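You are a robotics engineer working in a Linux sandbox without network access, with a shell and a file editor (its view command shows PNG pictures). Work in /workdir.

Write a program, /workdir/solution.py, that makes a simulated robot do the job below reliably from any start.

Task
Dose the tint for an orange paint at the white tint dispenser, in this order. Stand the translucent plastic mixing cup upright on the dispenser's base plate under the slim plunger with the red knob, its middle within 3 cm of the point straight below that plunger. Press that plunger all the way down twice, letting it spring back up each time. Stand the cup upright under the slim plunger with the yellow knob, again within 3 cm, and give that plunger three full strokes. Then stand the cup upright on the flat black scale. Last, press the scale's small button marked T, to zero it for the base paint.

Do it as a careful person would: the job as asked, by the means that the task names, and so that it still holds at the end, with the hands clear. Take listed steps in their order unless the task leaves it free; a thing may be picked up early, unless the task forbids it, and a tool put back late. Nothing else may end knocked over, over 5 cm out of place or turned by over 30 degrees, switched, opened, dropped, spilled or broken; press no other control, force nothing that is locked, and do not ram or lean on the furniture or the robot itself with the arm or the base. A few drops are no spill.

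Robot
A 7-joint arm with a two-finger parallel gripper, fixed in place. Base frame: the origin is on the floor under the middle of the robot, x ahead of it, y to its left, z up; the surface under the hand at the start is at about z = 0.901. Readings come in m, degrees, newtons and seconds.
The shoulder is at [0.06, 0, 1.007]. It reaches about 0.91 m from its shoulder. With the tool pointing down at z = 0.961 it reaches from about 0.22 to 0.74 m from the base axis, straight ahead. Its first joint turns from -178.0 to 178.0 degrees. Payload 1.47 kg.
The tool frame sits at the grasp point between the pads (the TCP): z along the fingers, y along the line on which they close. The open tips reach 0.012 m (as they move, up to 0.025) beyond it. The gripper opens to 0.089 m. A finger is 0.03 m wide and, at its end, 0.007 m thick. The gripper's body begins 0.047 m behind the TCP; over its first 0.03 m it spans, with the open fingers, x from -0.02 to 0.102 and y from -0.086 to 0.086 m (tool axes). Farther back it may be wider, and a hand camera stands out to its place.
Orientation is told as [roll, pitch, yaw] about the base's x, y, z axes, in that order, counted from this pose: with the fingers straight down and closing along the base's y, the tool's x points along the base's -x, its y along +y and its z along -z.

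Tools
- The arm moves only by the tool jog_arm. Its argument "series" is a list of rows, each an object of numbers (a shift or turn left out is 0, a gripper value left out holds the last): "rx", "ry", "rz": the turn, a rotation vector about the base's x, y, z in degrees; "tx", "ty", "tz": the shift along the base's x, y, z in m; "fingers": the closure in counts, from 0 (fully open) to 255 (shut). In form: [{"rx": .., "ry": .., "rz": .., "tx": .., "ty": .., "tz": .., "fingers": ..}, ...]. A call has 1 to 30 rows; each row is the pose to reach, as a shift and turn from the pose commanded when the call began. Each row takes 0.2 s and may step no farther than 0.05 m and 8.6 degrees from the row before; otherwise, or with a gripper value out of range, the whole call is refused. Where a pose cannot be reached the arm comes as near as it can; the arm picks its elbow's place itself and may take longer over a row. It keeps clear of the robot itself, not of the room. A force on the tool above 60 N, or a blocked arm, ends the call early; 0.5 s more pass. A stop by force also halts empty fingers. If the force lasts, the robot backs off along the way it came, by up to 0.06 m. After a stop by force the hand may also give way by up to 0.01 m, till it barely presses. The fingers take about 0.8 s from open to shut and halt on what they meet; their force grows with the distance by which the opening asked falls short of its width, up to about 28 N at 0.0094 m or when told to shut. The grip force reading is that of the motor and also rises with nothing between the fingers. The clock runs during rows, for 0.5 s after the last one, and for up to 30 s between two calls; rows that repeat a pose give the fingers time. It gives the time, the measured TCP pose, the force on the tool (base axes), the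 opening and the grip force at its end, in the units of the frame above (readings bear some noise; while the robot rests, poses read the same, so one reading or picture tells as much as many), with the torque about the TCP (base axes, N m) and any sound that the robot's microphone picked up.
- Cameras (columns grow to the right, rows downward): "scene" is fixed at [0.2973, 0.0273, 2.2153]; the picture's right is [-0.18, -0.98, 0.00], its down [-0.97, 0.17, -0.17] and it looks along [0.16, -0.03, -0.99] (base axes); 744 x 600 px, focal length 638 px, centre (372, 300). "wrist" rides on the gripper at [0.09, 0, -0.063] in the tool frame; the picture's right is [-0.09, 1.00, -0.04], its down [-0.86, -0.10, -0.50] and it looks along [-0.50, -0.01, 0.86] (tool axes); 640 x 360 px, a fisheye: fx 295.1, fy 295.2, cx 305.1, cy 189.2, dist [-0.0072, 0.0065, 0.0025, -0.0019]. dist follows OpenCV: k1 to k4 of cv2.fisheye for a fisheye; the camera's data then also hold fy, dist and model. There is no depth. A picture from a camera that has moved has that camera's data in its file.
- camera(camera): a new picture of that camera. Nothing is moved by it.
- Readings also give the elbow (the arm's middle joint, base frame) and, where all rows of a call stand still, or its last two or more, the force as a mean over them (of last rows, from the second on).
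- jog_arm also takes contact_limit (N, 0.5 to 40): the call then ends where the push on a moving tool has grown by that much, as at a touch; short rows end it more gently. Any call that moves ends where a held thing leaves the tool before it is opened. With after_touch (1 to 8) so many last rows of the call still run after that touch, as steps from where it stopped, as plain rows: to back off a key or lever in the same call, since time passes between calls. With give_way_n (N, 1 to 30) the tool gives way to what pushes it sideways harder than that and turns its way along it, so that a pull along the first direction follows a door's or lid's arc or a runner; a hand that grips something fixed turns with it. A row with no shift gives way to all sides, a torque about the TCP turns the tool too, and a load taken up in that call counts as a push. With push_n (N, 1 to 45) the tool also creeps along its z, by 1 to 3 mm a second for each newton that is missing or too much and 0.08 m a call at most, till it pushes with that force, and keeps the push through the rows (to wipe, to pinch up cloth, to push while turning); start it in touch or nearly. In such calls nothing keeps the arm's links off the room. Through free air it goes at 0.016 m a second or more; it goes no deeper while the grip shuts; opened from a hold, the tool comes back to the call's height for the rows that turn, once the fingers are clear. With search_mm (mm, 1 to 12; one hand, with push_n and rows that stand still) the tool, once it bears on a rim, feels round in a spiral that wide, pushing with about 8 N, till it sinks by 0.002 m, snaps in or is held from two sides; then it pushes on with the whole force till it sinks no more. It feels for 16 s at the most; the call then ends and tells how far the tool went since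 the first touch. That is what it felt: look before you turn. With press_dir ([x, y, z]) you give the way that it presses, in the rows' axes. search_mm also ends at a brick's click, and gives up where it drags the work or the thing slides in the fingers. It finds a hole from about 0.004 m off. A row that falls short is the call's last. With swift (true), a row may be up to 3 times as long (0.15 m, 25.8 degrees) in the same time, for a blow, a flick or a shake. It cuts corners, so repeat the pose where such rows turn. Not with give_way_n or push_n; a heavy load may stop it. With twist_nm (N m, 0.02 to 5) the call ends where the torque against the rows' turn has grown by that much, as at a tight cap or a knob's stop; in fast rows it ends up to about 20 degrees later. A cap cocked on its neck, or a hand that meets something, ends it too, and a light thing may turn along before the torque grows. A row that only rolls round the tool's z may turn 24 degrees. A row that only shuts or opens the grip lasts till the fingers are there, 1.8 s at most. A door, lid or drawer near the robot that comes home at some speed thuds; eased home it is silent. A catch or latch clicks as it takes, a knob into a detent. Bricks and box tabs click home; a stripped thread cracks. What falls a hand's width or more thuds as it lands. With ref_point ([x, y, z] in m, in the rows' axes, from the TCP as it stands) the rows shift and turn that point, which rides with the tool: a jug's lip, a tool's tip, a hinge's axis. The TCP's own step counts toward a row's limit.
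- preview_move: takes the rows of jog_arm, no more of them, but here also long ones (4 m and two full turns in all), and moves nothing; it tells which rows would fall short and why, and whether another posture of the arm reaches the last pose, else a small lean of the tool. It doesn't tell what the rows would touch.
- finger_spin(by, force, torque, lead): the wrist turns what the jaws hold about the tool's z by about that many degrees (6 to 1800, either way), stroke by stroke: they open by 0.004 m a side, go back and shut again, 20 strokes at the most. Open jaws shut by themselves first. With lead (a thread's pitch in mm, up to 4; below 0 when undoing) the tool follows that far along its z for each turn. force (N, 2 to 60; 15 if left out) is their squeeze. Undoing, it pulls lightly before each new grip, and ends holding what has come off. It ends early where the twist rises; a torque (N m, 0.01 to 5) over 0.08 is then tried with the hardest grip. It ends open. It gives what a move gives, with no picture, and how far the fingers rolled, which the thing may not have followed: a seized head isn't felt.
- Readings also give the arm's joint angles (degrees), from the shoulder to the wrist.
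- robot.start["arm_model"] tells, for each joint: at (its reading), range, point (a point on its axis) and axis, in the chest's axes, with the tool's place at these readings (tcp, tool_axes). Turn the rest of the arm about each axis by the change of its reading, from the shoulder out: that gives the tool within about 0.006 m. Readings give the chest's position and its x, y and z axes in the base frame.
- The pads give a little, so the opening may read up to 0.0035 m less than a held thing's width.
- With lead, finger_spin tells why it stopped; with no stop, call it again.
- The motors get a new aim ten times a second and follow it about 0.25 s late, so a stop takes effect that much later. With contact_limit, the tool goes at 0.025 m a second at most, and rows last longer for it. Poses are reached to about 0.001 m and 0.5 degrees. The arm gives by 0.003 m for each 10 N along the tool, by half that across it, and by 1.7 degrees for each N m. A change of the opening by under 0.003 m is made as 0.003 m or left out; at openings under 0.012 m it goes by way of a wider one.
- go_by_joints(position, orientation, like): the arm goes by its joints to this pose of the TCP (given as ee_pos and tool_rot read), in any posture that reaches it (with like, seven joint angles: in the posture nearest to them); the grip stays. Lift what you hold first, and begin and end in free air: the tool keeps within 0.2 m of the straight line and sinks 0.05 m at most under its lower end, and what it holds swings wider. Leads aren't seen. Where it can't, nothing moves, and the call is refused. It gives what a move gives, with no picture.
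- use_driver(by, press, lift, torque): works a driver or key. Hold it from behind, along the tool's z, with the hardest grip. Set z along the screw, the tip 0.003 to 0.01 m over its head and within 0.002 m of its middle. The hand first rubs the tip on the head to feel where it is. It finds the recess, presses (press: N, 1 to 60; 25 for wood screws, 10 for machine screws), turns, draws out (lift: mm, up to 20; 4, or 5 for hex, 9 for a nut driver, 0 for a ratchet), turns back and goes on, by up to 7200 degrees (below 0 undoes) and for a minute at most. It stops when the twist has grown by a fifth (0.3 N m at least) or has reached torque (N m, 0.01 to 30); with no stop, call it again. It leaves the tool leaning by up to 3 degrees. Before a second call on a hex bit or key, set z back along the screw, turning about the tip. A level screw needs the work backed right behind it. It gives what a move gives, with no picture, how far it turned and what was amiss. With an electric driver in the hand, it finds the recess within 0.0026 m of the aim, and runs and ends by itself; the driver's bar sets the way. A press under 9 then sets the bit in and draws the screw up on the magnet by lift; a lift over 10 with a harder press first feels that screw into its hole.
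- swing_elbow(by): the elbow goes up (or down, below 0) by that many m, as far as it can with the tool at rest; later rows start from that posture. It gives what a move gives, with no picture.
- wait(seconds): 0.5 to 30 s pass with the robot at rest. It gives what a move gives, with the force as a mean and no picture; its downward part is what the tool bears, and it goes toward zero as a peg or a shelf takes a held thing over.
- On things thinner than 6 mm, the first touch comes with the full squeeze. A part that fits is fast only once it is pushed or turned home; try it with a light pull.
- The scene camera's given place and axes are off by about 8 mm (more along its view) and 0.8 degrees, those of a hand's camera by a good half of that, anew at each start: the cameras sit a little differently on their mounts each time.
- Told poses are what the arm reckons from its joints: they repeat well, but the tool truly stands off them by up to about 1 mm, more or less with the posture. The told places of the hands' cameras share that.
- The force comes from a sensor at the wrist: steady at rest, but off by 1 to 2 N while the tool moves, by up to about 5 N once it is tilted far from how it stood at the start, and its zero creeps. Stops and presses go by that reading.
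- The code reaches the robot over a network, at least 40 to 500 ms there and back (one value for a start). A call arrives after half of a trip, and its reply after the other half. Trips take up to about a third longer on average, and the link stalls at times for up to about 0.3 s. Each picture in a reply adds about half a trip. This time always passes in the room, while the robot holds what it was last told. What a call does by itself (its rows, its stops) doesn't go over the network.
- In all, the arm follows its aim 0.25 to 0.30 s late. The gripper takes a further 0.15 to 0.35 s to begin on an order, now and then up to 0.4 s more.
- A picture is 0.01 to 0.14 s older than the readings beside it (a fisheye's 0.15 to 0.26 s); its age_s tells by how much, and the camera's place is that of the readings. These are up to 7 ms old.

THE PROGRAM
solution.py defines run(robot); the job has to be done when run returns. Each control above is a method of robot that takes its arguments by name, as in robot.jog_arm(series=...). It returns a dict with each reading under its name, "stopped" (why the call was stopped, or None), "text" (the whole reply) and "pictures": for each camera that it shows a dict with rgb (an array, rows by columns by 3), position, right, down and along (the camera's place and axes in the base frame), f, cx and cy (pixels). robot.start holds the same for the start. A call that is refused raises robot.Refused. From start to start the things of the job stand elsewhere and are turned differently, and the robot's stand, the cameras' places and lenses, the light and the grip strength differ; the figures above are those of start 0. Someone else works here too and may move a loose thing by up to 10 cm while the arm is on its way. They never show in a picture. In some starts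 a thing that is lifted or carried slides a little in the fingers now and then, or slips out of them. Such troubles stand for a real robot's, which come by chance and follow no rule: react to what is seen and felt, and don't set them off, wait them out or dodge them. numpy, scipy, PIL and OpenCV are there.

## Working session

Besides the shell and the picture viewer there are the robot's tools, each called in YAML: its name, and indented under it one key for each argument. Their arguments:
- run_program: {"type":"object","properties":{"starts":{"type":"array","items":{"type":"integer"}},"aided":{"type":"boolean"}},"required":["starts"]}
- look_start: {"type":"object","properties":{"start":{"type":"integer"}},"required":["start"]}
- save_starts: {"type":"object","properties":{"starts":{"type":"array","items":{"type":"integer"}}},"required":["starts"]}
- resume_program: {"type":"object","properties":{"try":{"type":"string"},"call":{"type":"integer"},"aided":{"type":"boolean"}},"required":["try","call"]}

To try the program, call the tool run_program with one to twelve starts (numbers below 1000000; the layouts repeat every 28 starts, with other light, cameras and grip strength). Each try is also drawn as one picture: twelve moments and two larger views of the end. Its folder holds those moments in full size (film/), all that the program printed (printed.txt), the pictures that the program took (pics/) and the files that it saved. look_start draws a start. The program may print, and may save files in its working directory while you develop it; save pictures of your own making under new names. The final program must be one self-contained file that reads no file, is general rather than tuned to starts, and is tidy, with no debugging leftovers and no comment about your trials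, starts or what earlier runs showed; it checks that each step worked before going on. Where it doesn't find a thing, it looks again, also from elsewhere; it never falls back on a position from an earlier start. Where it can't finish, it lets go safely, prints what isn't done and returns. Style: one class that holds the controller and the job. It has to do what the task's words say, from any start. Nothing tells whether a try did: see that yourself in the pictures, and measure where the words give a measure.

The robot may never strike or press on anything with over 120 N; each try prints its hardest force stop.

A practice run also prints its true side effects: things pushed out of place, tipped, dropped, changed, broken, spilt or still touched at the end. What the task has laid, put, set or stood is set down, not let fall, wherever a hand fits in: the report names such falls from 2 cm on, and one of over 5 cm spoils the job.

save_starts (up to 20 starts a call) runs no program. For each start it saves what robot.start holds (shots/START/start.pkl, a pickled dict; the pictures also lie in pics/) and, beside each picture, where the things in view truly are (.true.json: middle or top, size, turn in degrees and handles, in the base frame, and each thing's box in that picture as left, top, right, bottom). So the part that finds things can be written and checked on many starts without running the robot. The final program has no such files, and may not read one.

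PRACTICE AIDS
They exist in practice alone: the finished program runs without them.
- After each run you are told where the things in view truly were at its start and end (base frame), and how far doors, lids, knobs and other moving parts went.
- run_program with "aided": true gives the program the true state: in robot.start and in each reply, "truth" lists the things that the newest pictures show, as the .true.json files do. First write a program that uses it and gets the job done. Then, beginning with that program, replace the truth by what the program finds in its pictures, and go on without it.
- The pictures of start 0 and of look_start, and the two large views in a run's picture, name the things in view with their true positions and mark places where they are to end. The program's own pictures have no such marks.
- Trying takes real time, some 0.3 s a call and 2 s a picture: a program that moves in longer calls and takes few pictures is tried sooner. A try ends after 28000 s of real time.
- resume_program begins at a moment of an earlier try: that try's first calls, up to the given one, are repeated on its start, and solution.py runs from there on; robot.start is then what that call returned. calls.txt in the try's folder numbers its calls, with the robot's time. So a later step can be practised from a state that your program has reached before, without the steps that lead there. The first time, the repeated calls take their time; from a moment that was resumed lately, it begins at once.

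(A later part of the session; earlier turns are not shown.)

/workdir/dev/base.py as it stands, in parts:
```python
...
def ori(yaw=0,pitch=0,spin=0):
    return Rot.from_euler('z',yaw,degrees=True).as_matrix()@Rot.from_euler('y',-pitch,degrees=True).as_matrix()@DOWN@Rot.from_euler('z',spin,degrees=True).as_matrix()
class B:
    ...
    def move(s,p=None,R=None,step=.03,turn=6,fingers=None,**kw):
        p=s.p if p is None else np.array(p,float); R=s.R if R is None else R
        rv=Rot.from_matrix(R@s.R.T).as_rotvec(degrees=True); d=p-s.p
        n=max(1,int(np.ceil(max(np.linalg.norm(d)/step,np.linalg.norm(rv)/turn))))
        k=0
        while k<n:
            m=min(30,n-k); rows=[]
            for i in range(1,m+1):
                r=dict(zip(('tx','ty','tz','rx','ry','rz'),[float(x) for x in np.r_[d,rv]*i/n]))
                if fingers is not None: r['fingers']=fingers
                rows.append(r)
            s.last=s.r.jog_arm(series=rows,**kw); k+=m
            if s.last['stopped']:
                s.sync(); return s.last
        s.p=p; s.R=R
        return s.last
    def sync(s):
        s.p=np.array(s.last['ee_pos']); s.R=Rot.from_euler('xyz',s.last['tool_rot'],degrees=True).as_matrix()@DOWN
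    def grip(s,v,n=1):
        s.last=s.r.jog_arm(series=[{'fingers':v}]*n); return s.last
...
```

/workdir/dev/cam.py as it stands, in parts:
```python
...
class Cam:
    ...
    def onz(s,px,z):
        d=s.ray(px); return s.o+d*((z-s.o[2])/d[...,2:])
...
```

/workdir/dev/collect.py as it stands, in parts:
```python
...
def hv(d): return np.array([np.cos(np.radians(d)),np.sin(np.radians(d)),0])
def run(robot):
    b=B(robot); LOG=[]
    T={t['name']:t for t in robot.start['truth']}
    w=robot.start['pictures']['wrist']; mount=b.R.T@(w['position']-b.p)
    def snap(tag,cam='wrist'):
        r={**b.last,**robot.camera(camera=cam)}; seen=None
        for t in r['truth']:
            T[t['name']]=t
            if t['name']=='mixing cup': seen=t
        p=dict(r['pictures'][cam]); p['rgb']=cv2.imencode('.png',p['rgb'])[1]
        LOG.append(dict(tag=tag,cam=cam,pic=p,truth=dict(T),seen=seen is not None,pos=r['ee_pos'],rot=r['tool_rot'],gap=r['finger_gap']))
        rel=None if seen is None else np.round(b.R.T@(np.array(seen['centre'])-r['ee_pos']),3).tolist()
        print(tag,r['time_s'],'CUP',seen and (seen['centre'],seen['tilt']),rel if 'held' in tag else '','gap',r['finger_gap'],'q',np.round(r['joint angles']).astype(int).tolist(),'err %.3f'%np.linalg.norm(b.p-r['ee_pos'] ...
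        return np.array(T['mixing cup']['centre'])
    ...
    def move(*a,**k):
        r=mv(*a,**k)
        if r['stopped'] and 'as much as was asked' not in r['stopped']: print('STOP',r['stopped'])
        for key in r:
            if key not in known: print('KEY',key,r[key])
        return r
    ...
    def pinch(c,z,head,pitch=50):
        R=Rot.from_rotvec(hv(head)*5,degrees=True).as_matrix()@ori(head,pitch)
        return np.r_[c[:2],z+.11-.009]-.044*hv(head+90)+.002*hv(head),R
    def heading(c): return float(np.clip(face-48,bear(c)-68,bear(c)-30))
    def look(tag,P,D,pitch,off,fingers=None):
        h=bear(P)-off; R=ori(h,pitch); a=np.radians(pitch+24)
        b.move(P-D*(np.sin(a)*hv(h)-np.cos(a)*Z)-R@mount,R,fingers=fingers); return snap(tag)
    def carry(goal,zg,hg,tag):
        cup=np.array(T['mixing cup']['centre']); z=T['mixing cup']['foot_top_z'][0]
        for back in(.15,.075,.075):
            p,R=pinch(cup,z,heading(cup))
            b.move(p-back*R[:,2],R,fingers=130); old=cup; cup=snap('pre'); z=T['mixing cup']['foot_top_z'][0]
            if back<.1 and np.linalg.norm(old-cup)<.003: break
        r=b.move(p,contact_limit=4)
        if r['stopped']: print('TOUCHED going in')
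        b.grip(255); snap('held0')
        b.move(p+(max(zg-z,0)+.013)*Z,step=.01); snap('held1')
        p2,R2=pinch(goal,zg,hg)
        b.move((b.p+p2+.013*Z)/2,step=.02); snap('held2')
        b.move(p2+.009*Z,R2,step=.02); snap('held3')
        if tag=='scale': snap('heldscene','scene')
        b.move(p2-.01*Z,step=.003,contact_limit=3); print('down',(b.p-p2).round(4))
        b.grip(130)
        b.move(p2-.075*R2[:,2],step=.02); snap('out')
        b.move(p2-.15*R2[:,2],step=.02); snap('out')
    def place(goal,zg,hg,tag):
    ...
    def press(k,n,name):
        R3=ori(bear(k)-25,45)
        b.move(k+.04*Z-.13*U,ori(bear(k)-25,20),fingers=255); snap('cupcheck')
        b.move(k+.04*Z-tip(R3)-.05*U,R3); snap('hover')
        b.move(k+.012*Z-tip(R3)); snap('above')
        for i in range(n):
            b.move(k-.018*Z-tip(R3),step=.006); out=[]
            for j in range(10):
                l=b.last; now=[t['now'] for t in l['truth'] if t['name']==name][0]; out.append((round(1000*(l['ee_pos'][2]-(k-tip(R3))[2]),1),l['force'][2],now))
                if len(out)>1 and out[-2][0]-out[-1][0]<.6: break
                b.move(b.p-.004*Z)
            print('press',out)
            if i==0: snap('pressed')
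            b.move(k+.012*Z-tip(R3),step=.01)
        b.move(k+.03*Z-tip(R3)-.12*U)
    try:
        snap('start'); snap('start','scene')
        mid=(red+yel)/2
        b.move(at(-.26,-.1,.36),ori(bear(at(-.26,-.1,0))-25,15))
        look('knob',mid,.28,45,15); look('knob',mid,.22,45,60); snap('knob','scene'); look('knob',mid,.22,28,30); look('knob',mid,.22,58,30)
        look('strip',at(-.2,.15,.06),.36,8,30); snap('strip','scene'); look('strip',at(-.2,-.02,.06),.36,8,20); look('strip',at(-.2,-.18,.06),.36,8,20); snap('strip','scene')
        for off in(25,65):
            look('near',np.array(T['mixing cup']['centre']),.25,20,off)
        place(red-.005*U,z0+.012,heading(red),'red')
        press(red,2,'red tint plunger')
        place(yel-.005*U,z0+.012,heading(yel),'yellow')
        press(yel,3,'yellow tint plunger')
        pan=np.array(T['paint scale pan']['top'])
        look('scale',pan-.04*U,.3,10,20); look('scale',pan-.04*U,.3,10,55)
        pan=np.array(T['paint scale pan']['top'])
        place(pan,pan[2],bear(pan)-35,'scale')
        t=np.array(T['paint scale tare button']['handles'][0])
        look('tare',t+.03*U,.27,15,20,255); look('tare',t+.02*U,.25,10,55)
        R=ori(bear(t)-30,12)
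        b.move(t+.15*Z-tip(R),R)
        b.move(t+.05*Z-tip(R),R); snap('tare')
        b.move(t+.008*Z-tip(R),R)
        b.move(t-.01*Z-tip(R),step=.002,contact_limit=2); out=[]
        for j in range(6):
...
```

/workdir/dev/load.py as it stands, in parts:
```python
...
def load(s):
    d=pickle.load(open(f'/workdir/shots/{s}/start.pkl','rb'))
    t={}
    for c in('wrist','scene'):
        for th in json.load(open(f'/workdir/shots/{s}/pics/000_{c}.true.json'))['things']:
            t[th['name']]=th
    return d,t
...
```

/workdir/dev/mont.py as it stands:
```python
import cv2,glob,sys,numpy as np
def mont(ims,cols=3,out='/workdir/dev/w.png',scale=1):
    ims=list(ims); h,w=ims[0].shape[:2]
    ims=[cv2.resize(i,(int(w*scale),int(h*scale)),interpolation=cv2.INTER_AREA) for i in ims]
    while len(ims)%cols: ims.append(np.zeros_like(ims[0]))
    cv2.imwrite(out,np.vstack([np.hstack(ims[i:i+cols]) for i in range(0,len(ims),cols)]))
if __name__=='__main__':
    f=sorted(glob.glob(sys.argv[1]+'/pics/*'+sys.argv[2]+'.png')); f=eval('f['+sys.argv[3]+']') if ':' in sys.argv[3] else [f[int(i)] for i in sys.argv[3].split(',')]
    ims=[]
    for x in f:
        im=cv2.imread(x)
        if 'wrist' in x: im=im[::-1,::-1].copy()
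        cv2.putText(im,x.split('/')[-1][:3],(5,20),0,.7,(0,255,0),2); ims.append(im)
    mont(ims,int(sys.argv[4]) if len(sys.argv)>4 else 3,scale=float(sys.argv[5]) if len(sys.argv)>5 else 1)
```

```bash
cd /workdir/dev; python3 -c "
from cam import *; from load import *; from kin import *
np.set_printoptions(suppress=True,precision=3,linewidth=150)
C={s:Cam(load(s)[0]['pictures']['scene']) for s in (1,2,4)}
for s,px in((1,(128,578)),(4,(92,541)),(2,(507,580))): print(s,C[s].onz(np.array(px),.74),C[s].o)
a=Arm(load(7)[0])
for q in([48, -38, 35, 130, -11, 78, -96],[156, -34, -29, 132, -53, 116, -43]): print(a.fk(np.array(q))[0],a.fk(np.array(q))[2][2:])
"; cd ..; python3 -c "
import sys; sys.path.insert(0,'dev')
from mont import *
f=sorted(glob.glob('runs/008_start7/film/*'));print(f)
mont([cv2.imread(x)[:,70:570] for x in f[2:10]],4)"
```

```text
1 [-0.086  0.163  0.74 ] [ 0.248 -0.097  2.221]
4 [-0.098  0.161  0.74 ] [ 0.32  -0.084  2.227]
2 [-0.094  0.167  0.74 ] [0.117 0.371 2.163]
[0.15 0.32 1.09] [[-0.061 -0.134  1.238]
 [-0.06  -0.089  1.264]
 [ 0.007  0.255  1.295]
 [ 0.007  0.255  1.295]
 [ 0.071  0.326  1.217]]
[0.119 0.289 1.091] [[ 0.21  -0.067  1.25 ]
 [ 0.185 -0.028  1.276]
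 [-0.045  0.237  1.283]
 [-0.045  0.237  1.283]
 [ 0.002  0.293  1.184]]
['runs/008_start7/film/00_0s.png', 'runs/008_start7/film/01_1s.png', 'runs/008_start7/film/02_10s.png', 'runs/008_start7/film/03_19s.png', 'runs/008_start7/film/04_20s.png', 'runs/008_start7/film/05_25s.png', 'runs/008_start7/film/06_30s.png', 'runs/008_start7/film/07_36s.png', 'runs/008_start7/film/08_42s.png', 'runs/008_start7/film/09_48s.png', 'runs/008_start7/film/10_60s.png', 'runs/008_start7/film/11_61s.png']
```

View /workdir/dev/w.png

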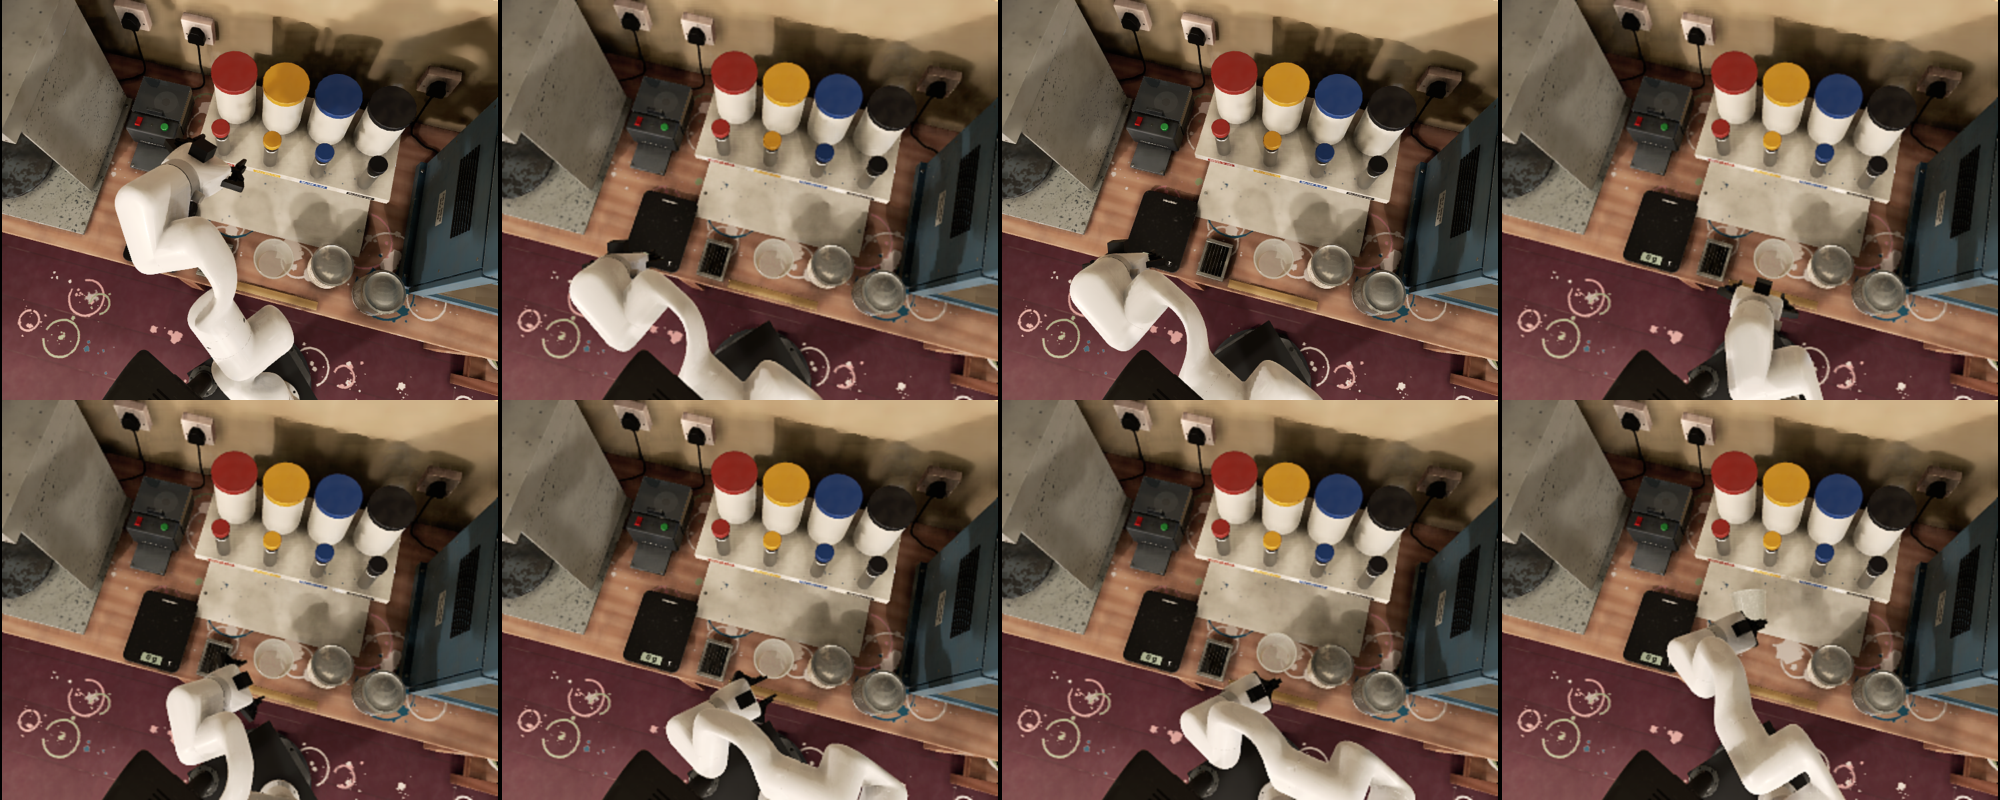

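```bash
cd /workdir; python3 - <<'E'
s=open('dev/base.py').read()
s=s.replace("if s.last['stopped']:\n","if s.last['stopped'] or 'out of reach' in s.last['text']:\n")
open('dev/base.py','w').write(s)
s=open('dev/collect.py').read()
s=s.replace("def run(robot):","""PICS=True
SH=np.array([.06,0,1.007]); POLE=np.array([-.09,.163])
def roomy(p,R):
    w=p-.247*R[:,2]; d=w-SH; a=d@R[:,2]; reach=np.hypot(a,np.sqrt(d@d-a*a)-.076)
    t=np.clip((POLE-SH[:2])@d[:2]/(d[:2]@d[:2]),0,1)
    return .2<reach<.62 and np.linalg.norm(SH[:2]+t*d[:2]-POLE)>.10 and np.linalg.norm(w[:2]-POLE)>.14
def run(robot):""")
s=s.replace("        r={**b.last,**robot.camera(camera=cam)}; seen=None","        r={**b.last,**robot.camera(camera=cam)} if PICS else b.last; seen=None")
s=s.replace("        p=dict(r['pictures'][cam]); p['rgb']=cv2.imencode('.png',p['rgb'])[1]\n        LOG","        if PICS: p=dict(r['pictures'][cam]); p['rgb']=cv2.imencode('.png',p['rgb'])[1]\n        if PICS: LOG")
s=s.replace("'err %.3f'%","'el',np.round(r['elbow'],2).tolist(),'yaw',round(r['tool_rot'][2]-face),'err %.3f'%")
s=s.replace("""    def heading(c): return float(np.clip(face-48,bear(c)-68,bear(c)-30))
""","""    def choose(poses,wish,lo,hi):
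        for h in sorted(np.arange(lo,hi+1,4.),key=lambda h:abs(h-wish)):
            ps=poses(h)
            if all(roomy(*x) for x in ps):
                rows=[dict(zip(('tx','ty','tz','rx','ry','rz'),map(float,np.r_[p-b.p,Rot.from_matrix(R@b.R.T).as_rotvec(degrees=True)]))) for p,R in ps]
                t=robot.preview_move(series=rows)['text']
                if 'fall short' not in t:
                    if abs(h-wish)>4: print('  shifted heading',round(h-wish))
                    return h
                print('  preview',round(h-wish),t[:150])
        print('NO HEADING'); raise StopIteration
    def heading(c,back=.075,wish=None):
        def poses(h):
            p,R=pinch(c,z0,h); return [(p-back*R[:,2],R),(p,R)]
        return choose(poses,np.clip(face-48,bear(c)-68,bear(c)-30) if wish is None else wish,bear(c)-80,bear(c)+10)
""")
s=s.replace("""    def look(tag,P,D,pitch,off,fingers=None):
        h=bear(P)-off; R=ori(h,pitch); a=np.radians(pitch+24)
        b.move(P-D*(np.sin(a)*hv(h)-np.cos(a)*Z)-R@mount,R,fingers=fingers); return snap(tag)
""","""    def look(tag,P,D,pitch,off,fingers=None,aim=24):
        a=np.radians(pitch+aim)
        poses=lambda h:[(P-D*(np.sin(a)*hv(h)-np.cos(a)*Z)-ori(h,pitch)@mount,ori(h,pitch))]
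        b.move(*poses(choose(poses,bear(P)-off,bear(P)-80,bear(P)+10))[0],fingers=fingers); return snap(tag)
""")
s=s.replace("""        for back in(.15,.075,.075):
            p,R=pinch(cup,z,heading(cup))
""","""        far=.15 if (cup-red)@U>-.1 else .085
        h=heading(cup,far)
        for back in(far,.075,.075):
            p,R=pinch(cup,z,h)
""")
s=s.replace("        b.grip(255); snap('held0')\n","        b.grip(255); print('gap',b.last['finger_gap'])\n        if b.last['finger_gap']<.003: raise StopIteration\n")
s=s.replace("        p2,R2=pinch(goal,zg,hg)","        far=.075 if tag=='scale' else .15\n        p2,R2=pinch(goal,zg,heading(goal,far,hg))")
s=s.replace("        b.move(p2-.15*R2[:,2],step=.02); snap('out')","        if far>.1: b.move(p2-.15*R2[:,2],step=.02); snap('out')\n        else: b.move(b.p+.04*Z)")
s=s.replace("z0+.012,heading(red)","z0+.012,None").replace("z0+.012,heading(yel)","z0+.012,None").replace("bear(pan)-35","bear(pan)-25")
s=s.replace("b.move(k+.04*Z-.13*U,ori(bear(k)-25,20),fingers=255)","b.move(k-.05*Z-.17*U,ori(bear(k)-25,25),fingers=255)")
s=s.replace("b.move(k+.04*Z-tip(R3)-.05*U,R3)","b.move(k+.03*Z-tip(R3)-.08*U,R3)").replace("R3=ori(bear(k)-25,45)","R3=ori(bear(k)-20,50); print('press roomy',roomy(k+.012*Z-tip(R3),R3))")
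s=s.replace("look('knob',mid,.28,45,15); look('knob',mid,.22,45,60); snap('knob','scene'); look('knob',mid,.22,28,30); look('knob',mid,.22,58,30)","look('knob',mid,.30,45,12); look('knob',mid,.24,55,50,aim=20); snap('knob','scene'); look('knob',mid,.26,35,20,aim=42); look('knob',mid,.24,62,20,aim=10)")
s=s.replace("        b.move(at(-.26,-.1,.36),ori(bear(at(-.26,-.1,0))-25,15))\n","")
open('dev/collect.py','w').write(s)
E
cat dev/base.py dev/collect.py | sed 's/^PICS=True/PICS=False/' > solution.py
```

```text
(no output)
```

run_program:
  starts: [7,15,16,12,8]
  aided: true

```text
start 7: the program ran to its end; ended at 173 s after 110 calls; force stops 0; side effects: none; picture: runs/009_start7/film.png
truly, at the start (base frame, m): mixing cup middle [0.247, 0.346, 0.953], turned -114.0 degrees; tint dispenser stand top [0.404, 0.509, 0.91], turned -46.0 degrees; red tint plunger middle [0.272, 0.632, 1.267], slid to -0.0 (shut 0.0, open 0.016); yellow tint plunger middle [0.355, 0.545, 1.267], slid to -0.0 (shut 0.0, open 0.016); paint scale pan top [0.035, 0.611, 0.916], turned -47.0 degrees; paint scale tare button middle [-0.004, 0.5, 0.917], slid to -0.0 (shut 0.0, open 0.002); eggshell paint tin middle [0.441, 0.122, 0.962], turned -11.0 degrees; paint tin lid middle [0.371, 0.25, 1.008], turned -75.0 degrees; white base tin middle [0.371, 0.25, 0.951], turned -75.0 degrees; paint shaker door middle [0.67, -0.07, 1.143], turned to 0.0 degrees (shut 0.0, open 105.0); black tint plunger middle [0.521, 0.372, 1.267], slid to -0.0 (shut 0.0, open 0.016); paddle stick middle [0.202, 0.271, 0.9], turned -46.0 degrees; blue tint plunger middle [0.438, 0.459, 1.267], slid to -0.0 (shut 0.0, open 0.016)
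truly, at the end (base frame, m): mixing cup middle [0.358, 0.543, 0.965], turned -122.0 degrees; tint dispenser stand top [0.404, 0.509, 0.91], turned -46.0 degrees; red tint plunger middle [0.272, 0.632, 1.267], slid to -0.0 (shut 0.0, open 0.016); yellow tint plunger middle [0.355, 0.545, 1.267], slid to -0.0 (shut 0.0, open 0.016); paint scale pan top [0.035, 0.611, 0.916], turned -47.0 degrees; paint scale tare button middle [-0.004, 0.5, 0.917], slid to -0.0 (shut 0.0, open 0.002); air vent cover middle [0.113, 0.442, 0.908], turned -138.0 degrees; paint tin lid middle [0.371, 0.25, 1.008], turned -75.0 degrees; blue tint plunger middle [0.438, 0.459, 1.267], slid to -0.0 (shut 0.0, open 0.016); white base tin middle [0.371, 0.25, 0.951], turned -75.0 degrees; paddle stick middle [0.202, 0.271, 0.9], turned -46.0 degrees; paint scale middle [0.022, 0.599, 0.907], turned -47.0 degrees; black tint plunger middle [0.521, 0.372, 1.267], slid to -0.0 (shut 0.0, open 0.016); label printer print button middle [0.184, 0.838, 1.004], slid to -0.0 (shut 0.0, open 0.004); eggshell paint tin middle [0.441, 0.122, 0.962], turned -11.0 degrees; label printer power switch middle [0.129, 0.896, 1.001], turned to -12.0 degrees (shut -12.0, open 12.0)
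truly, parts that move: red tint plunger slides from 0 (shut) to 16 (open) mm: -0 at the start, -0 to 16 on the way, -0 at the end; yellow tint plunger slides from 0 (shut) to 16 (open) mm: -0 at the start, -0 to 16 on the way, -0 at the end; paint scale tare button slides from 0 (shut) to 2 (open) mm: -0 at the start, -0 to -0 on the way, -0 at the end; paint shaker door turns from 0 (shut) to 105 (open) degrees: 0 at the start, 0 to 0 on the way, 0 at the end; black tint plunger slides from 0 (shut) to 16 (open) mm: -0 at the start, -0 to -0 on the way, -0 at the end; blue tint plunger slides from 0 (shut) to 16 (open) mm: -0 at the start, -0 to -0 on the way, -0 at the end; label printer print button slides from 0 (shut) to 4 (open) mm: -0 at the start, -0 to -0 on the way, -0 at the end; label printer power switch turns from -12 (shut) to 12 (open) degrees: -12 at the start, -12 to -12 on the way, -12 at the end

start 15: the program ran to its end; ended at 150 s after 109 calls; force stops 0; side effects: none; picture: runs/009_start15/film.png
truly, at the start (base frame, m): mixing cup middle [0.23, 0.335, 0.963], turned -113.0 degrees; tint dispenser stand top [0.509, 0.349, 0.92], turned -45.0 degrees; red tint plunger middle [0.375, 0.47, 1.278], slid to -0.0 (shut 0.0, open 0.016); yellow tint plunger middle [0.459, 0.385, 1.278], slid to -0.0 (shut 0.0, open 0.016); paint scale pan top [0.03, 0.536, 0.926], turned -42.0 degrees; paint scale tare button middle [0.002, 0.422, 0.927], slid to -0.0 (shut 0.0, open 0.002); eggshell paint tin middle [0.455, 0.056, 0.972], turned -72.0 degrees; paint tin lid middle [0.378, 0.2, 1.018], turned -1.0 degrees; white base tin middle [0.378, 0.2, 0.962], turned -1.0 degrees; black tint plunger middle [0.629, 0.215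, 1.278], slid to -0.0 (shut 0.0, open 0.016); blue tint plunger middle [0.544, 0.3, 1.278], slid to -0.0 (shut 0.0, open 0.016); paddle stick middle [0.21, 0.211, 0.911], turned -45.0 degrees
truly, at the end (base frame, m): mixing cup middle [0.03, 0.539, 0.981], turned -44.0 degrees; tint dispenser stand top [0.509, 0.349, 0.92], turned -45.0 degrees; red tint plunger middle [0.375, 0.47, 1.278], slid to -0.0 (shut 0.0, open 0.016); yellow tint plunger middle [0.459, 0.385, 1.278], slid to -0.0 (shut 0.0, open 0.016); paint scale pan top [0.03, 0.536, 0.926], turned -42.0 degrees; paint scale tare button middle [0.002, 0.422, 0.927], slid to -0.0 (shut 0.0, open 0.002); paint scale middle [0.018, 0.523, 0.917], turned -42.0 degrees; air vent cover middle [0.101, 0.381, 0.918], turned -138.0 degrees; paddle stick middle [0.21, 0.211, 0.911], turned -45.0 degrees; label printer print button middle [0.283, 0.675, 1.014], slid to -0.0 (shut 0.0, open 0.004); label printer power switch middle [0.227, 0.732, 1.011], turned to -12.0 degrees (shut -12.0, open 12.0); paint tin lid middle [0.378, 0.2, 1.018], turned -1.0 degrees
truly, parts that move: red tint plunger slides from 0 (shut) to 16 (open) mm: -0 at the start, -0 to 16 on the way, -0 at the end; yellow tint plunger slides from 0 (shut) to 16 (open) mm: -0 at the start, -0 to 16 on the way, -0 at the end; paint scale tare button slides from 0 (shut) to 2 (open) mm: -0 at the start, -0 to 2 on the way, -0 at the end; black tint plunger slides from 0 (shut) to 16 (open) mm: -0 at the start, -0 to -0 on the way, -0 at the end; blue tint plunger slides from 0 (shut) to 16 (open) mm: -0 at the start, -0 to -0 on the way, -0 at the end; label printer print button slides from 0 (shut) to 4 (open) mm: -0 at the start, -0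 to -0 on the way, -0 at the end; label printer power switch turns from -12 (shut) to 12 (open) degrees: -12 at the start, -12 to -12 on the way, -12 at the end; label printer lid turns from 0 (shut) to 100 (open) degrees: -0 at the start, -0 to -0 on the way, -0 at the end

start 16: the program ran to its end; ended at 189 s after 116 calls; force stops 0; side effects: none; picture: runs/009_start16/film.png
truly, at the start (base frame, m): mixing cup middle [0.515, 0.073, 0.95], turned -166.0 degrees; tint dispenser stand top [0.632, 0.218, 0.907], turned -50.0 degrees; red tint plunger middle [0.509, 0.35, 1.264], slid to -0.0 (shut 0.0, open 0.016); yellow tint plunger middle [0.586, 0.258, 1.264], slid to -0.0 (shut 0.0, open 0.016); paint scale pan top [0.265, 0.345, 0.913], turned -53.0 degrees; paint scale tare button middle [0.215, 0.239, 0.914], slid to -0.0 (shut 0.0, open 0.002); paddle stick middle [0.41, 0.001, 0.897], turned -50.0 degrees; paint tin lid middle [0.592, -0.044, 1.005], turned -73.0 degrees; air vent cover middle [0.322, 0.169, 0.905], turned -140.0 degrees; blue tint plunger middle [0.663, 0.166, 1.264], slid to -0.0 (shut 0.0, open 0.016); white base tin middle [0.592, -0.044, 0.948], turned -73.0 degrees; black tint plunger middle [0.74, 0.073, 1.264], slid to -0.0 (shut 0.0, open 0.016)
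truly, at the end (base frame, m): mixing cup middle [0.271, 0.348, 0.968], turned -154.0 degrees; tint dispenser stand top [0.632, 0.218, 0.907], turned -50.0 degrees; red tint plunger middle [0.509, 0.35, 1.264], slid to -0.0 (shut 0.0, open 0.016); yellow tint plunger middle [0.586, 0.258, 1.264], slid to -0.0 (shut 0.0, open 0.016); paint scale pan top [0.265, 0.346, 0.913], turned -53.0 degrees; paint scale tare button middle [0.215, 0.239, 0.914], slid to -0.0 (shut 0.0, open 0.002); paint scale middle [0.251, 0.335, 0.904], turned -53.0 degrees; air vent cover middle [0.322, 0.169, 0.905], turned -140.0 degrees; paddle stick middle [0.41, 0.001, 0.897], turned -50.0 degrees; label printer print button middle [0.436, 0.562, 1.001], slid to -0.0 (shut 0.0, open 0.004); label printer power switch middle [0.385, 0.624, 0.998], turned to -12.0 degrees (shut -12.0, open 12.0)
truly, parts that move: red tint plunger slides from 0 (shut) to 16 (open) mm: -0 at the start, -0 to 16 on the way, -0 at the end; yellow tint plunger slides from 0 (shut) to 16 (open) mm: -0 at the start, -0 to 16 on the way, -0 at the end; paint scale tare button slides from 0 (shut) to 2 (open) mm: -0 at the start, -0 to 2 on the way, -0 at the end; blue tint plunger slides from 0 (shut) to 16 (open) mm: -0 at the start, -0 to -0 on the way, -0 at the end; black tint plunger slides from 0 (shut) to 16 (open) mm: -0 at the start, -0 to -0 on the way, -0 at the end; label printer print button slides from 0 (shut) to 4 (open) mm: -0 at the start, -0 to -0 on the way, -0 at the end; label printer power switch turns from -12 (shut) to 12 (open) degrees: -12 at the start, -12 to -12 on the way, -12 at the end; label printer lid turns from 0 (shut) to 100 (open) degrees: -0 at the start, -0 to -0 on the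 way, -0 at the end

start 12: the program ran to its end; ended at 163 s after 132 calls; force stops 0; side effects: none; picture: runs/009_start12/film.png
truly, at the start (base frame, m): mixing cup middle [0.462, -0.157, 0.963], turned 145.0 degrees; tint dispenser stand top [0.524, -0.362, 0.92], turned -133.0 degrees; red tint plunger middle [0.64, -0.224, 1.278], slid to -0.0 (shut 0.0, open 0.016); yellow tint plunger middle [0.558, -0.312, 1.278], slid to -0.0 (shut 0.0, open 0.016); paint scale pan top [0.675, 0.089, 0.926], turned -138.0 degrees; paint scale tare button middle [0.565, 0.13, 0.927], slid to -0.0 (shut 0.0, open 0.002); air vent cover middle [0.507, 0.008, 0.918], turned 125.0 degrees; paddle stick middle [0.347, -0.098, 0.911], turned -133.0 degrees; paint scale middle [0.663, 0.102, 0.917], turned -138.0 degrees; paint tin lid middle [0.32, -0.275, 1.018], turned -155.0 degrees
truly, at the end (base frame, m): mixing cup middle [0.685, 0.085, 0.981], turned -163.0 degrees; tint dispenser stand top [0.524, -0.362, 0.92], turned -133.0 degrees; red tint plunger middle [0.64, -0.224, 1.278], slid to -0.0 (shut 0.0, open 0.016); yellow tint plunger middle [0.558, -0.312, 1.278], slid to -0.0 (shut 0.0, open 0.016); paint scale pan top [0.675, 0.089, 0.926], turned -138.0 degrees; paint scale tare button middle [0.565, 0.13, 0.927], slid to -0.0 (shut 0.0, open 0.002); paint scale middle [0.663, 0.102, 0.917], turned -138.0 degrees; air vent cover middle [0.507, 0.008, 0.918], turned 125.0 degrees; paddle stick middle [0.347, -0.098, 0.911], turned -133.0 degrees; label printer print button middle [0.842, -0.126, 1.014], slid to -0.0 (shut 0.0, open 0.004); label printer power switch middle [0.897, -0.068, 1.011], turned to -12.0 degrees (shut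 -12.0, open 12.0)
truly, parts that move: red tint plunger slides from 0 (shut) to 16 (open) mm: -0 at the start, -0 to 16 on the way, -0 at the end; yellow tint plunger slides from 0 (shut) to 16 (open) mm: -0 at the start, -0 to 16 on the way, -0 at the end; paint scale tare button slides from 0 (shut) to 2 (open) mm: -0 at the start, -0 to 2 on the way, -0 at the end; blue tint plunger slides from 0 (shut) to 16 (open) mm: -0 at the start, -0 to -0 on the way, -0 at the end; black tint plunger slides from 0 (shut) to 16 (open) mm: -0 at the start, -0 to -0 on the way, -0 at the end; label printer print button slides from 0 (shut) to 4 (open) mm: -0 at the start, -0 to -0 on the way, -0 at the end; label printer power switch turns from -12 (shut) to 12 (open) degrees: -12 at the start, -12 to -12 on the way, -12 at the end; label printer lid turns from 0 (shut) to 100 (open) degrees: -0 at the start, -0 to -0 on the way, -0 at the end

start 8: the program ran to its end; ended at 81 s after 61 calls; force stops 0; side effects: none; picture: runs/009_start8/film.png
truly, at the start (base frame, m): mixing cup middle [0.411, 0.414, 0.946], turned -69.0 degrees; tint dispenser stand top [0.665, 0.226, 0.903], turned -49.0 degrees; red tint plunger middle [0.54, 0.355, 1.261], slid to -0.0 (shut 0.0, open 0.016); yellow tint plunger middle [0.619, 0.264, 1.261], slid to -0.0 (shut 0.0, open 0.016); paint scale pan top [0.218, 0.435, 0.909], turned -51.0 degrees; paint scale tare button middle [0.172, 0.327, 0.91], slid to -0.0 (shut 0.0, open 0.002); paint tin lid middle [0.53, 0.08, 1.002], turned -53.0 degrees; paddle stick middle [0.378, 0.098, 0.894], turned -52.0 degrees; white base tin middle [0.531, 0.081, 0.945], turned -53.0 degrees; blue tint plunger middle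 [0.697, 0.174, 1.261], slid to -0.0 (shut 0.0, open 0.016); eggshell paint tin middle [0.601, -0.073, 0.955], turned -65.0 degrees; air vent cover middle [0.269, 0.277, 0.901], turned -137.0 degrees
truly, at the end (base frame, m): mixing cup middle [0.549, 0.352, 0.958], turned -76.0 degrees; tint dispenser stand top [0.665, 0.226, 0.903], turned -49.0 degrees; red tint plunger middle [0.54, 0.355, 1.261], slid to -0.0 (shut 0.0, open 0.016); yellow tint plunger middle [0.619, 0.264, 1.261], slid to -0.0 (shut 0.0, open 0.016); paint scale pan top [0.218, 0.435, 0.909], turned -51.0 degrees; paint scale tare button middle [0.172, 0.327, 0.91], slid to -0.0 (shut 0.0, open 0.002); paint tin lid middle [0.53, 0.08, 1.002], turned -53.0 degrees; label printer print button middle [0.463, 0.566, 0.997], slid to -0.0 (shut 0.0, open 0.004); air vent cover middle [0.269, 0.277, 0.901], turned -137.0 degrees; white base tin middle [0.531, 0.081, 0.945], turned -53.0 degrees; paddle stick middle [0.378, 0.098, 0.894], turned -52.0 degrees; label printer power switch middle [0.411, 0.627, 0.994], turned to -12.0 degrees (shut -12.0, open 12.0); paint scale middle [0.204, 0.424, 0.9], turned -51.0 degrees; blue tint plunger middle [0.697, 0.174, 1.261], slid to -0.0 (shut 0.0, open 0.016); label printer lid middle [0.508, 0.658, 0.983], turned to -0.0 degrees (shut 0.0, open 100.0); label printer cord middle [0.643, 0.671, 0.975]
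truly, parts that move: red tint plunger slides from 0 (shut) to 16 (open) mm: -0 at the start, -0 to 15.9 on the way, -0 at the end; yellow tint plunger slides from 0 (shut) to 16 (open) mm: -0 at the start, -0 to -0 on the way, -0 at the end; paint scale tare button slides from 0 (shut) to 2 (open) mm: -0 at the start, -0 to -0 on the way, -0 at the end; blue tint plunger slides from 0 (shut) to 16 (open) mm: -0 at the start, -0 to -0 on the way, -0 at the end; black tint plunger slides from 0 (shut) to 16 (open) mm: -0 at the start, -0 to -0 on the way, -0 at the end; spray booth fan switch turns from -12 (shut) to 12 (open) degrees: -12 at the start, -12 to -12 on the way, -12 at the end; label printer print button slides from 0 (shut) to 4 (open) mm: -0 at the start, -0 to -0 on the way, -0 at the end; label printer power switch turns from -12 (shut) to 12 (open) degrees: -12 at the start, -12 to -12 on the way, -12 at the end
```

```bash
cd /workdir; cat > dev/summ0.py <<'E'
import sys,glob,re,numpy as np
for d in sorted(glob.glob(f'/workdir/runs/{sys.argv[1]}_*')):
    L=[l.rstrip() for l in open(d+'/printed.txt') if l.strip()]
    print('==',d[14:]); Q=[];E=[];last=None;prev=None;rel=None;seenp=0
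    for l in L:
        m=re.search(r'q (\[.*?\]) el (\[.*?\])',l)
        if m:
            q=np.array(eval(m[1])); Q.append(q); E.append(eval(m[2])); last=l.split()[0]+' '+l.split()[1]
            c=re.search(r'CUP (\(.*?\))',l)
            if c:
                c,tilt=eval(c[1]); c=np.array(c)
                if 'held' in l:
                    r=np.array(eval(re.search(r'\) (\[.*?\])',l)[1]))
                    if (rel is not None and np.linalg.norm(r-rel)>.0035) or tilt>2: print('  SLID',l[:90],'was',rel)
                    rel=r; prev=None
                else:
                    rel=None
                    if prev is not None and np.linalg.norm(c-prev)>.004: print('  MOVED',last,prev,c,tilt)
                    prev=c
        elif l.startswith('press ['):
            v=eval(re.sub(r'np.float64','',l[6:]))
            if seenp in(0,2) or v[-1][2]<.0159: print('  press',v[-3:])
            seenp+=1
        elif l.startswith('tare'): print('  ',re.sub(r'np.float64','',l))
        elif not re.match(r'KEY stopped in row \d+ the force|down|gap|press roomy True',l): print('  ',last,l[:200])
    print('  qmin',np.min(Q,0),'qmax',np.max(Q,0),'elz',np.min(E,0)[2])
E
python3 dev/summ0.py 009
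```

```text
== 009_start12
   knob 2.9   shifted heading 6
  press [(-16.1, 38.2, 0.0149), (-17.2, 41.3, 0.016), (-17.3, 46.9, 0.016)]
  press [(-16.4, 38.3, 0.0151), (-17.4, 43.5, 0.016), (-17.5, 48.8, 0.016)]
  SLID held2 137.8 CUP ([0.633, -0.142, 0.992], 4) [0.036, 0.041, 0.038] gap 0.01 q [71, 44, -87, was [0.037 0.041 0.033]
  SLID held3 141.0 CUP ([0.684, 0.088, 0.989], 3) [0.035, 0.041, 0.038] gap 0.01 q [89, 11, -87,  was [0.036 0.041 0.038]
  SLID heldscene 141.0 CUP ([0.684, 0.088, 0.989], 3) [0.035, 0.041, 0.038] gap 0.01 q [89, 11, - was [0.035 0.041 0.038]
   tare 153.2 KEY heard click
   tare [((-2.9), 1.4, [0.0019]), ((-3.1), 3.8, [0.002]), ((-3.2), 6.1, [0.002]), ((-3.3), 7.8, [0.002]), ((-3.4), 11.1, [0.002]), ((-3.3), 13.5, [0.002])]
  qmin [  43  -54 -141   58  -79    6 -163] qmax [154  44 -32 138  20 119 -52] elz 1.21
== 009_start15
   near 21.1   shifted heading -10
  press [(-14.9, 7.5, 0.014), (-17.3, 9.9, 0.016), (-17.4, 14.1, 0.016)]
  press [(-15.5, 7.5, 0.0145), (-17.1, 10.4, 0.016), (-17.2, 13.3, 0.016)]
   scale 106.7   shifted heading 19
   tare 139.2 KEY heard click
   tare [((-1.3), 0.5, [-0.0]), ((-1.3), 2.0, [-0.0]), ((-2.1), 4.5, [0.0007]), ((-2.5), 5.7, [0.001]), ((-3.1), 7.5, [0.0017]), ((-3.5), 9.5, [0.002])]
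  qmin [  17  -46  -26   56  -65    6 -160] qmax [ 99   9  48 149   3 115 -68] elz 1.25
== 009_start16
  press [(-17.0, 20.4, 0.0152), (-18.1, 24.8, 0.016), (-18.2, 28.5, 0.016)]
  press [(-16.8, 11.8, 0.0154), (-17.7, 15.7, 0.016), (-17.8, 21.4, 0.016)]
   held1 153.7   shifted heading -19
   tare 175.6 KEY heard click
   tare [((-1.5), 1.9, [0.0005]), ((-2.5), 3.2, [0.0016]), ((-2.9), 4.5, [0.002]), ((-3.0), 7.1, [0.002]), ((-3.0), 9.0, [0.002]), ((-3.1), 12.3, [0.002])]
  qmin [  57  -59  -43   57  -85   24 -144] qmax [ 98  10   2 158 -12 120 -73] elz 1.2
== 009_start7
   knob 5.1   shifted heading 10
  press [(-15.6, 29.9, 0.0152), (-16.6, 32.1, 0.016), (-16.7, 36.4, 0.016)]
   above 118.0 STOP stopped in row 1: the arm was blocked (hand on something outside); the commanded pose is now the measured one
   above 118.0 KEY stops so far 1
   above 118.0 KEY stopped in row 1 the arm was blocked (hand on something outside); the commanded pose is now the measured one
  press [(-14.4, 29.4, 0.0141), (-15.7, 32.2, 0.0153), (-16.6, 35.5, 0.016)]
   pressed 131.7 KEY stops so far 1
   pressed 131.7 KEY stops so far 1
   pressed 131.7 KEY stops so far 1
   pressed 131.7 KEY stops so far 1
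   pressed 131.7 KEY stops so far 1
   pressed 131.7 KEY stops so far 1
   pressed 131.7 KEY stops so far 1
   pressed 131.7 KEY stops so far 1
   pressed 131.7 KEY stops so far 1
   pressed 131.7 KEY stops so far 1
   pressed 131.7 KEY stops so far 1
   pressed 131.7 KEY stops so far 1
   pressed 131.7 KEY stops so far 1
   pressed 131.7 KEY stops so far 1
   pressed 131.7 KEY stops so far 1
   pressed 131.7 KEY stops so far 1
   pressed 131.7 KEY stops so far 1
   pressed 131.7 KEY stops so far 1
   pressed 131.7 KEY stops so far 1
   scale 161.5 KEY stops so far 1
   scale 164.2 KEY stops so far 1
   pre 167.5 KEY stops so far 1
   pre 169.0 KEY stops so far 1
   pre 169.0 TOUCHED going in
   pre 169.0 TIPPED
  qmin [  25  -44  -26   60  -78   41 -158] qmax [ 85  31  66 152  -1 114 -63] elz 1.24
== 009_start8
   above 48.3 STOP stopped in row 1: the arm was blocked (hand on something outside); the commanded pose is now the measured one
   above 48.3 KEY stops so far 1
   above 48.3 KEY stopped in row 1 the arm was blocked (hand on something outside); the commanded pose is now the measured one
  press [(-14.9, 33.6, 0.0136), (-16.2, 36.2, 0.0148), (-17.5, 39.0, 0.0159)]
   pressed 60.1 KEY stops so far 1
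   pressed 60.1 KEY stops so far 1
   pressed 60.1 KEY stops so far 1
   pressed 60.1 KEY stops so far 1
   pressed 60.1 KEY stops so far 1
   pressed 60.1 KEY stops so far 1
   pressed 60.1 KEY stops so far 1
   pressed 60.1 KEY stops so far 1
   pressed 60.1 STOP stopped in row 1: the arm was blocked (hand on something outside); the commanded pose is now the measured one
   pressed 60.1 KEY stops so far 2
   pressed 60.1 KEY stopped in row 1 the arm was blocked (hand on something outside); the commanded pose is now the measured one
  press [(-16.6, 35.5, 0.0144), (-18.2, 38.5, 0.0157), (-6.8, 12.1, 0.0043)]
   pressed 60.1 KEY stops so far 2
   pressed 60.1 KEY stops so far 2
   pressed 60.1 KEY stops so far 2
   pre 76.5 KEY stops so far 2
   pre 77.9 KEY stops so far 2
   pre 77.9 TOUCHED going in
   pre 77.9 TIPPED
  qmin [  49  -38  -26   62  -68   36 -150] qmax [ 76   7   4 131  -7 114 -71] elz 1.27
```

```bash
cd /workdir; grep -E "^(pre |held|out|down|gap|above)" runs/009_start8/printed.txt | cut -c1-200 | sed 's/ el .*yaw/ yaw/'; grep -E "^(held|out|down|gap)" runs/009_start12/printed.txt | tail -7| sed 's/ el .*yaw/ yaw/'; grep -n " 48.3 s" runs/009_start8/calls.txt
cat dev/base.py > solution.py; cat >> solution.py <<'E'
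def run(robot):
    b=B(robot); p0=b.p.copy(); R0=b.R.copy()
    def st(tag):
        l=b.last; print(tag,l['time_s'],np.round(1000*(l['ee_pos']-p0),1),l['tool_rot'],l['force'],l.get('mean force'),[t['now'] for t in l['truth'] if t['name']=='red tint plunger'],l['stopped'],{k:v for k,v in l.items() if k not in robot.start and k!='mean force'})
    b.move(p0-[0,0,.02],step=.004,contact_limit=3); st('touch')
    for f in (15,25,35,45,45):
        b.last=robot.jog_arm(series=[{}]*4,push_n=f,press_dir=[0,0,-1]); st(f)
    b.sync(); b.move(p0,R0,step=.01); st('up'); b.sync(); b.move(p0,R0); st('up')
    b.last=robot.jog_arm(series=[{}]*10,push_n=45,press_dir=[0,0,-1]); st(45)
    b.last=robot.jog_arm(series=[{}]*10,push_n=1,press_dir=[0,0,-1]); st(1)
    b.sync(); b.move(p0,R0,step=.01); st('up')
E
```

```text
pre 24.2 CUP ([0.411, 0.414, 0.946], 0)  gap 0.0439 q [76, -18, 4, 128, -52, 71, -73] yaw -53 err 0.000
pre 25.6 CUP ([0.411, 0.414, 0.946], 0)  gap 0.0439 q [71, -13, 0, 131, -58, 60, -71] yaw -53 err 0.000
gap 0.0109
held1 32.4 CUP ([0.416, 0.414, 0.971], 1) [0.037, 0.04, 0.035] gap 0.0109 q [66, -7, -4, 129, -63, 51, -71] yaw -53 err 0.001
held2 34.1 CUP ([0.478, 0.382, 0.971], 1) [0.037, 0.04, 0.035] gap 0.0104 q [60, -6, -10, 129, -66, 43, -76] yaw -53 err 0.000
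held3 35.7 CUP ([0.542, 0.351, 0.967], 1) [0.037, 0.04, 0.035] gap 0.0104 q [55, -2, -14, 125, -68, 36, -79] yaw -54 err 0.001
down [0.0001 0.0003 0.0011]
out 40.9 CUP ([0.542, 0.352, 0.958], 0)  gap 0.0437 q [58, -12, -9, 130, -63, 45, -81] yaw -55 err 0.000
out 42.5 CUP ([0.542, 0.352, 0.958], 0)  gap 0.0437 q [61, -20, -3, 130, -56, 56, -85] yaw -55 err 0.001
above 48.3 CUP ([0.542, 0.352, 0.958], 0)  gap 0.0 q [68, -5, -23, 87, -29, 54, -144] yaw -25 err 0.001
pre 76.5 CUP ([0.542, 0.352, 0.958], 0)  gap 0.0432 q [53, -18, 2, 130, -54, 53, -86] yaw -54 err 0.014
pre 77.9 CUP ([0.542, 0.352, 0.958], 0)  gap 0.0432 q [49, -9, -2, 128, -60, 43, -83] yaw -54 err 0.013
gap 0.0
gap 0.0112
held1 135.2 CUP ([0.555, -0.315, 0.994], 0) [0.037, 0.041, 0.033] gap 0.0112 q [64, 36, -97, 122, -13, 36, -102] yaw -56 err 0.000
held2 137.8 CUP ([0.633, -0.142, 0.992], 4) [0.036, 0.041, 0.038] gap 0.01 q [71, 44, -87, 106, -6, 58, -92] yaw -56 err 0.001
held3 141.0 CUP ([0.684, 0.088, 0.989], 3) [0.035, 0.041, 0.038] gap 0.01 q [89, 11, -87, 126, -28, 6, -129] yaw 21 err 0.001
heldscene 141.0 CUP ([0.684, 0.088, 0.989], 3) [0.035, 0.041, 0.038] gap 0.01 q [89, 11, -87, 126, -28, 6, -129] yaw 21 err 0.001
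down [ 0.0004 -0.0006  0.0045]
out 145.2 CUP ([0.685, 0.085, 0.981], 0)  gap 0.044 q [138, 19, -133, 135, -13, 11, -140] yaw 21 err 0.001
34:34 48.3 s jog_arm
```

resume_program:
  try: "009_start8"
  call: 34
  aided: true

```text
start 8: the program ran to its end; ended at 68 s after 11 calls; force stops 0; side effects: none; picture: runs/010_start8/film.png
truly, at the start (base frame, m): mixing cup middle [0.411, 0.414, 0.946], turned -69.0 degrees; tint dispenser stand top [0.665, 0.226, 0.903], turned -49.0 degrees; red tint plunger middle [0.54, 0.355, 1.261], slid to -0.0 (shut 0.0, open 0.016); yellow tint plunger middle [0.619, 0.264, 1.261], slid to -0.0 (shut 0.0, open 0.016); paint scale pan top [0.218, 0.435, 0.909], turned -51.0 degrees; paint scale tare button middle [0.172, 0.327, 0.91], slid to -0.0 (shut 0.0, open 0.002); paint tin lid middle [0.53, 0.08, 1.002], turned -53.0 degrees; paddle stick middle [0.378, 0.098, 0.894], turned -52.0 degrees; white base tin middle [0.531, 0.081, 0.945], turned -53.0 degrees; blue tint plunger middle [0.697, 0.174, 1.261], slid to -0.0 (shut 0.0, open 0.016); eggshell paint tin middle [0.601, -0.073, 0.955], turned -65.0 degrees; air vent cover middle [0.269, 0.277, 0.901], turned -137.0 degrees
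truly, at the end (base frame, m): mixing cup middle [0.542, 0.352, 0.958], turned -77.0 degrees; tint dispenser stand top [0.665, 0.226, 0.903], turned -49.0 degrees; red tint plunger middle [0.54, 0.355, 1.261], slid to -0.0 (shut 0.0, open 0.016); yellow tint plunger middle [0.619, 0.264, 1.261], slid to -0.0 (shut 0.0, open 0.016); paint scale pan top [0.218, 0.435, 0.909], turned -51.0 degrees; paint scale tare button middle [0.172, 0.327, 0.91], slid to -0.0 (shut 0.0, open 0.002); blue tint plunger middle [0.697, 0.174, 1.261], slid to -0.0 (shut 0.0, open 0.016); black tint plunger middle [0.776, 0.083, 1.261], slid to -0.0 (shut 0.0, open 0.016); label printer plug middle [0.663, 0.672, 1.145], turned -49.0 degrees; label printer print button middle [0.463, 0.566, 0.997], slid to -0.0 (shut 0.0, open 0.004); paint tin lid middle [0.53, 0.08, 1.002], turned -53.0 degrees; matt emulsion tester pot middle [0.652, 0.528, 1.68], turned -47.0 degrees; label printer power switch middle [0.411, 0.627, 0.994], turned to -12.0 degrees (shut -12.0, open 12.0); label printer lid middle [0.508, 0.658, 0.983], turned to -0.0 degrees (shut 0.0, open 100.0)
truly, parts that move: red tint plunger slides from 0 (shut) to 16 (open) mm: -0 at the start, -0 to 16 on the way, -0 at the end; yellow tint plunger slides from 0 (shut) to 16 (open) mm: -0 at the start, -0 to -0 on the way, -0 at the end; paint scale tare button slides from 0 (shut) to 2 (open) mm: -0 at the start, -0 to -0 on the way, -0 at the end; blue tint plunger slides from 0 (shut) to 16 (open) mm: -0 at the start, -0 to -0 on the way, -0 at the end; black tint plunger slides from 0 (shut) to 16 (open) mm: -0 at the start, -0 to -0 on the way, -0 at the end; spray booth fan switch turns from -12 (shut) to 12 (open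) degrees: -12 at the start, -12 to -12 on the way, -12 at the end; label printer print button slides from 0 (shut) to 4 (open) mm: -0 at the start, -0 to -0 on the way, -0 at the end; label printer power switch turns from -12 (shut) to 12 (open) degrees: -12 at the start, -12 to -12 on the way, -12 at the end
touch 50.3 [  0.   -0.7 -13.4] [0.1, -50.3, 16.3] [-0.9, -0.5, 1.7] None [-0.0] stopped in row 6: the force on the tool changed by as much as was asked; the commanded pose now lies on the row's line, as far along as the tool got {'stopped in row 6': "the force on the tool changed by as much as was asked; the commanded pose now lies on the row's line, as far along as the tool got"}
15 51.8 [ -0.1  -0.8 -18.1] [0.8, -50.8, 15.8] [2.5, 2.2, 11.1] [1.58, 1.47, 8.05] [0.0041] None {}
25 53.4 [ -0.3  -1.3 -22.2] [1.4, -51.6, 15.4] [3.1, 1.3, 20.7] [3.01, 1.76, 17.59] [0.0081] None {}
35 54.9 [ -1.   -1.7 -26.8] [2.2, -52.7, 14.8] [5.6, 3.0, 31.0] [4.75, 2.28, 27.23] [0.0125] None {}
45 56.5 [ -1.2  -1.9 -30.6] [3.0, -53.7, 14.2] [8.2, 4.3, 40.5] [7.23, 3.55, 37.3] [0.016] None {}
45 58.5 [ -1.8  -2.6 -19.5] [4.4, -55.2, 13.2] [-1.1, -0.3, 12.7] [8.25, 4.33, 43.36] [0.0051] stopped in row 4: the arm was blocked (hand on something outside); the commanded pose is now the measured one {'stops so far': 1, 'stopped in row 4': 'the arm was blocked (hand on something outside); the commanded pose is now the measured one'}
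up 59.6 [  0.7   1.1 -11.8] [-1.0, -48.7, 17.0] [-0.7, -0.2, 0.0] None [-0.0] None {'stops so far': 1}
up 61.5 [ 0.7  0.8 -0.4] [0.2, -50.1, 16.3] [-0.5, -0.2, 0.0] None [-0.0] None {'stops so far': 1}
45 64.2 [ -0.6  -0.3 -28.4] [2.7, -53.5, 14.5] [6.8, 3.7, 33.8] [3.63, 2.72, 15.77] [0.0137] None {'stops so far': 1}
1 67.0 [  0.7   0.7 -14. ] [0.4, -50.4, 16.2] [1.2, 1.2, 3.3] [3.49, 2.42, 12.04] [0.0007] None {'stops so far': 1}
up 68.2 [-0.3 -0.1 -1.9] [0.2, -49.5, 16.4] [-0.5, -0.3, 0.1] None [-0.0] None {'stops so far': 1}
```

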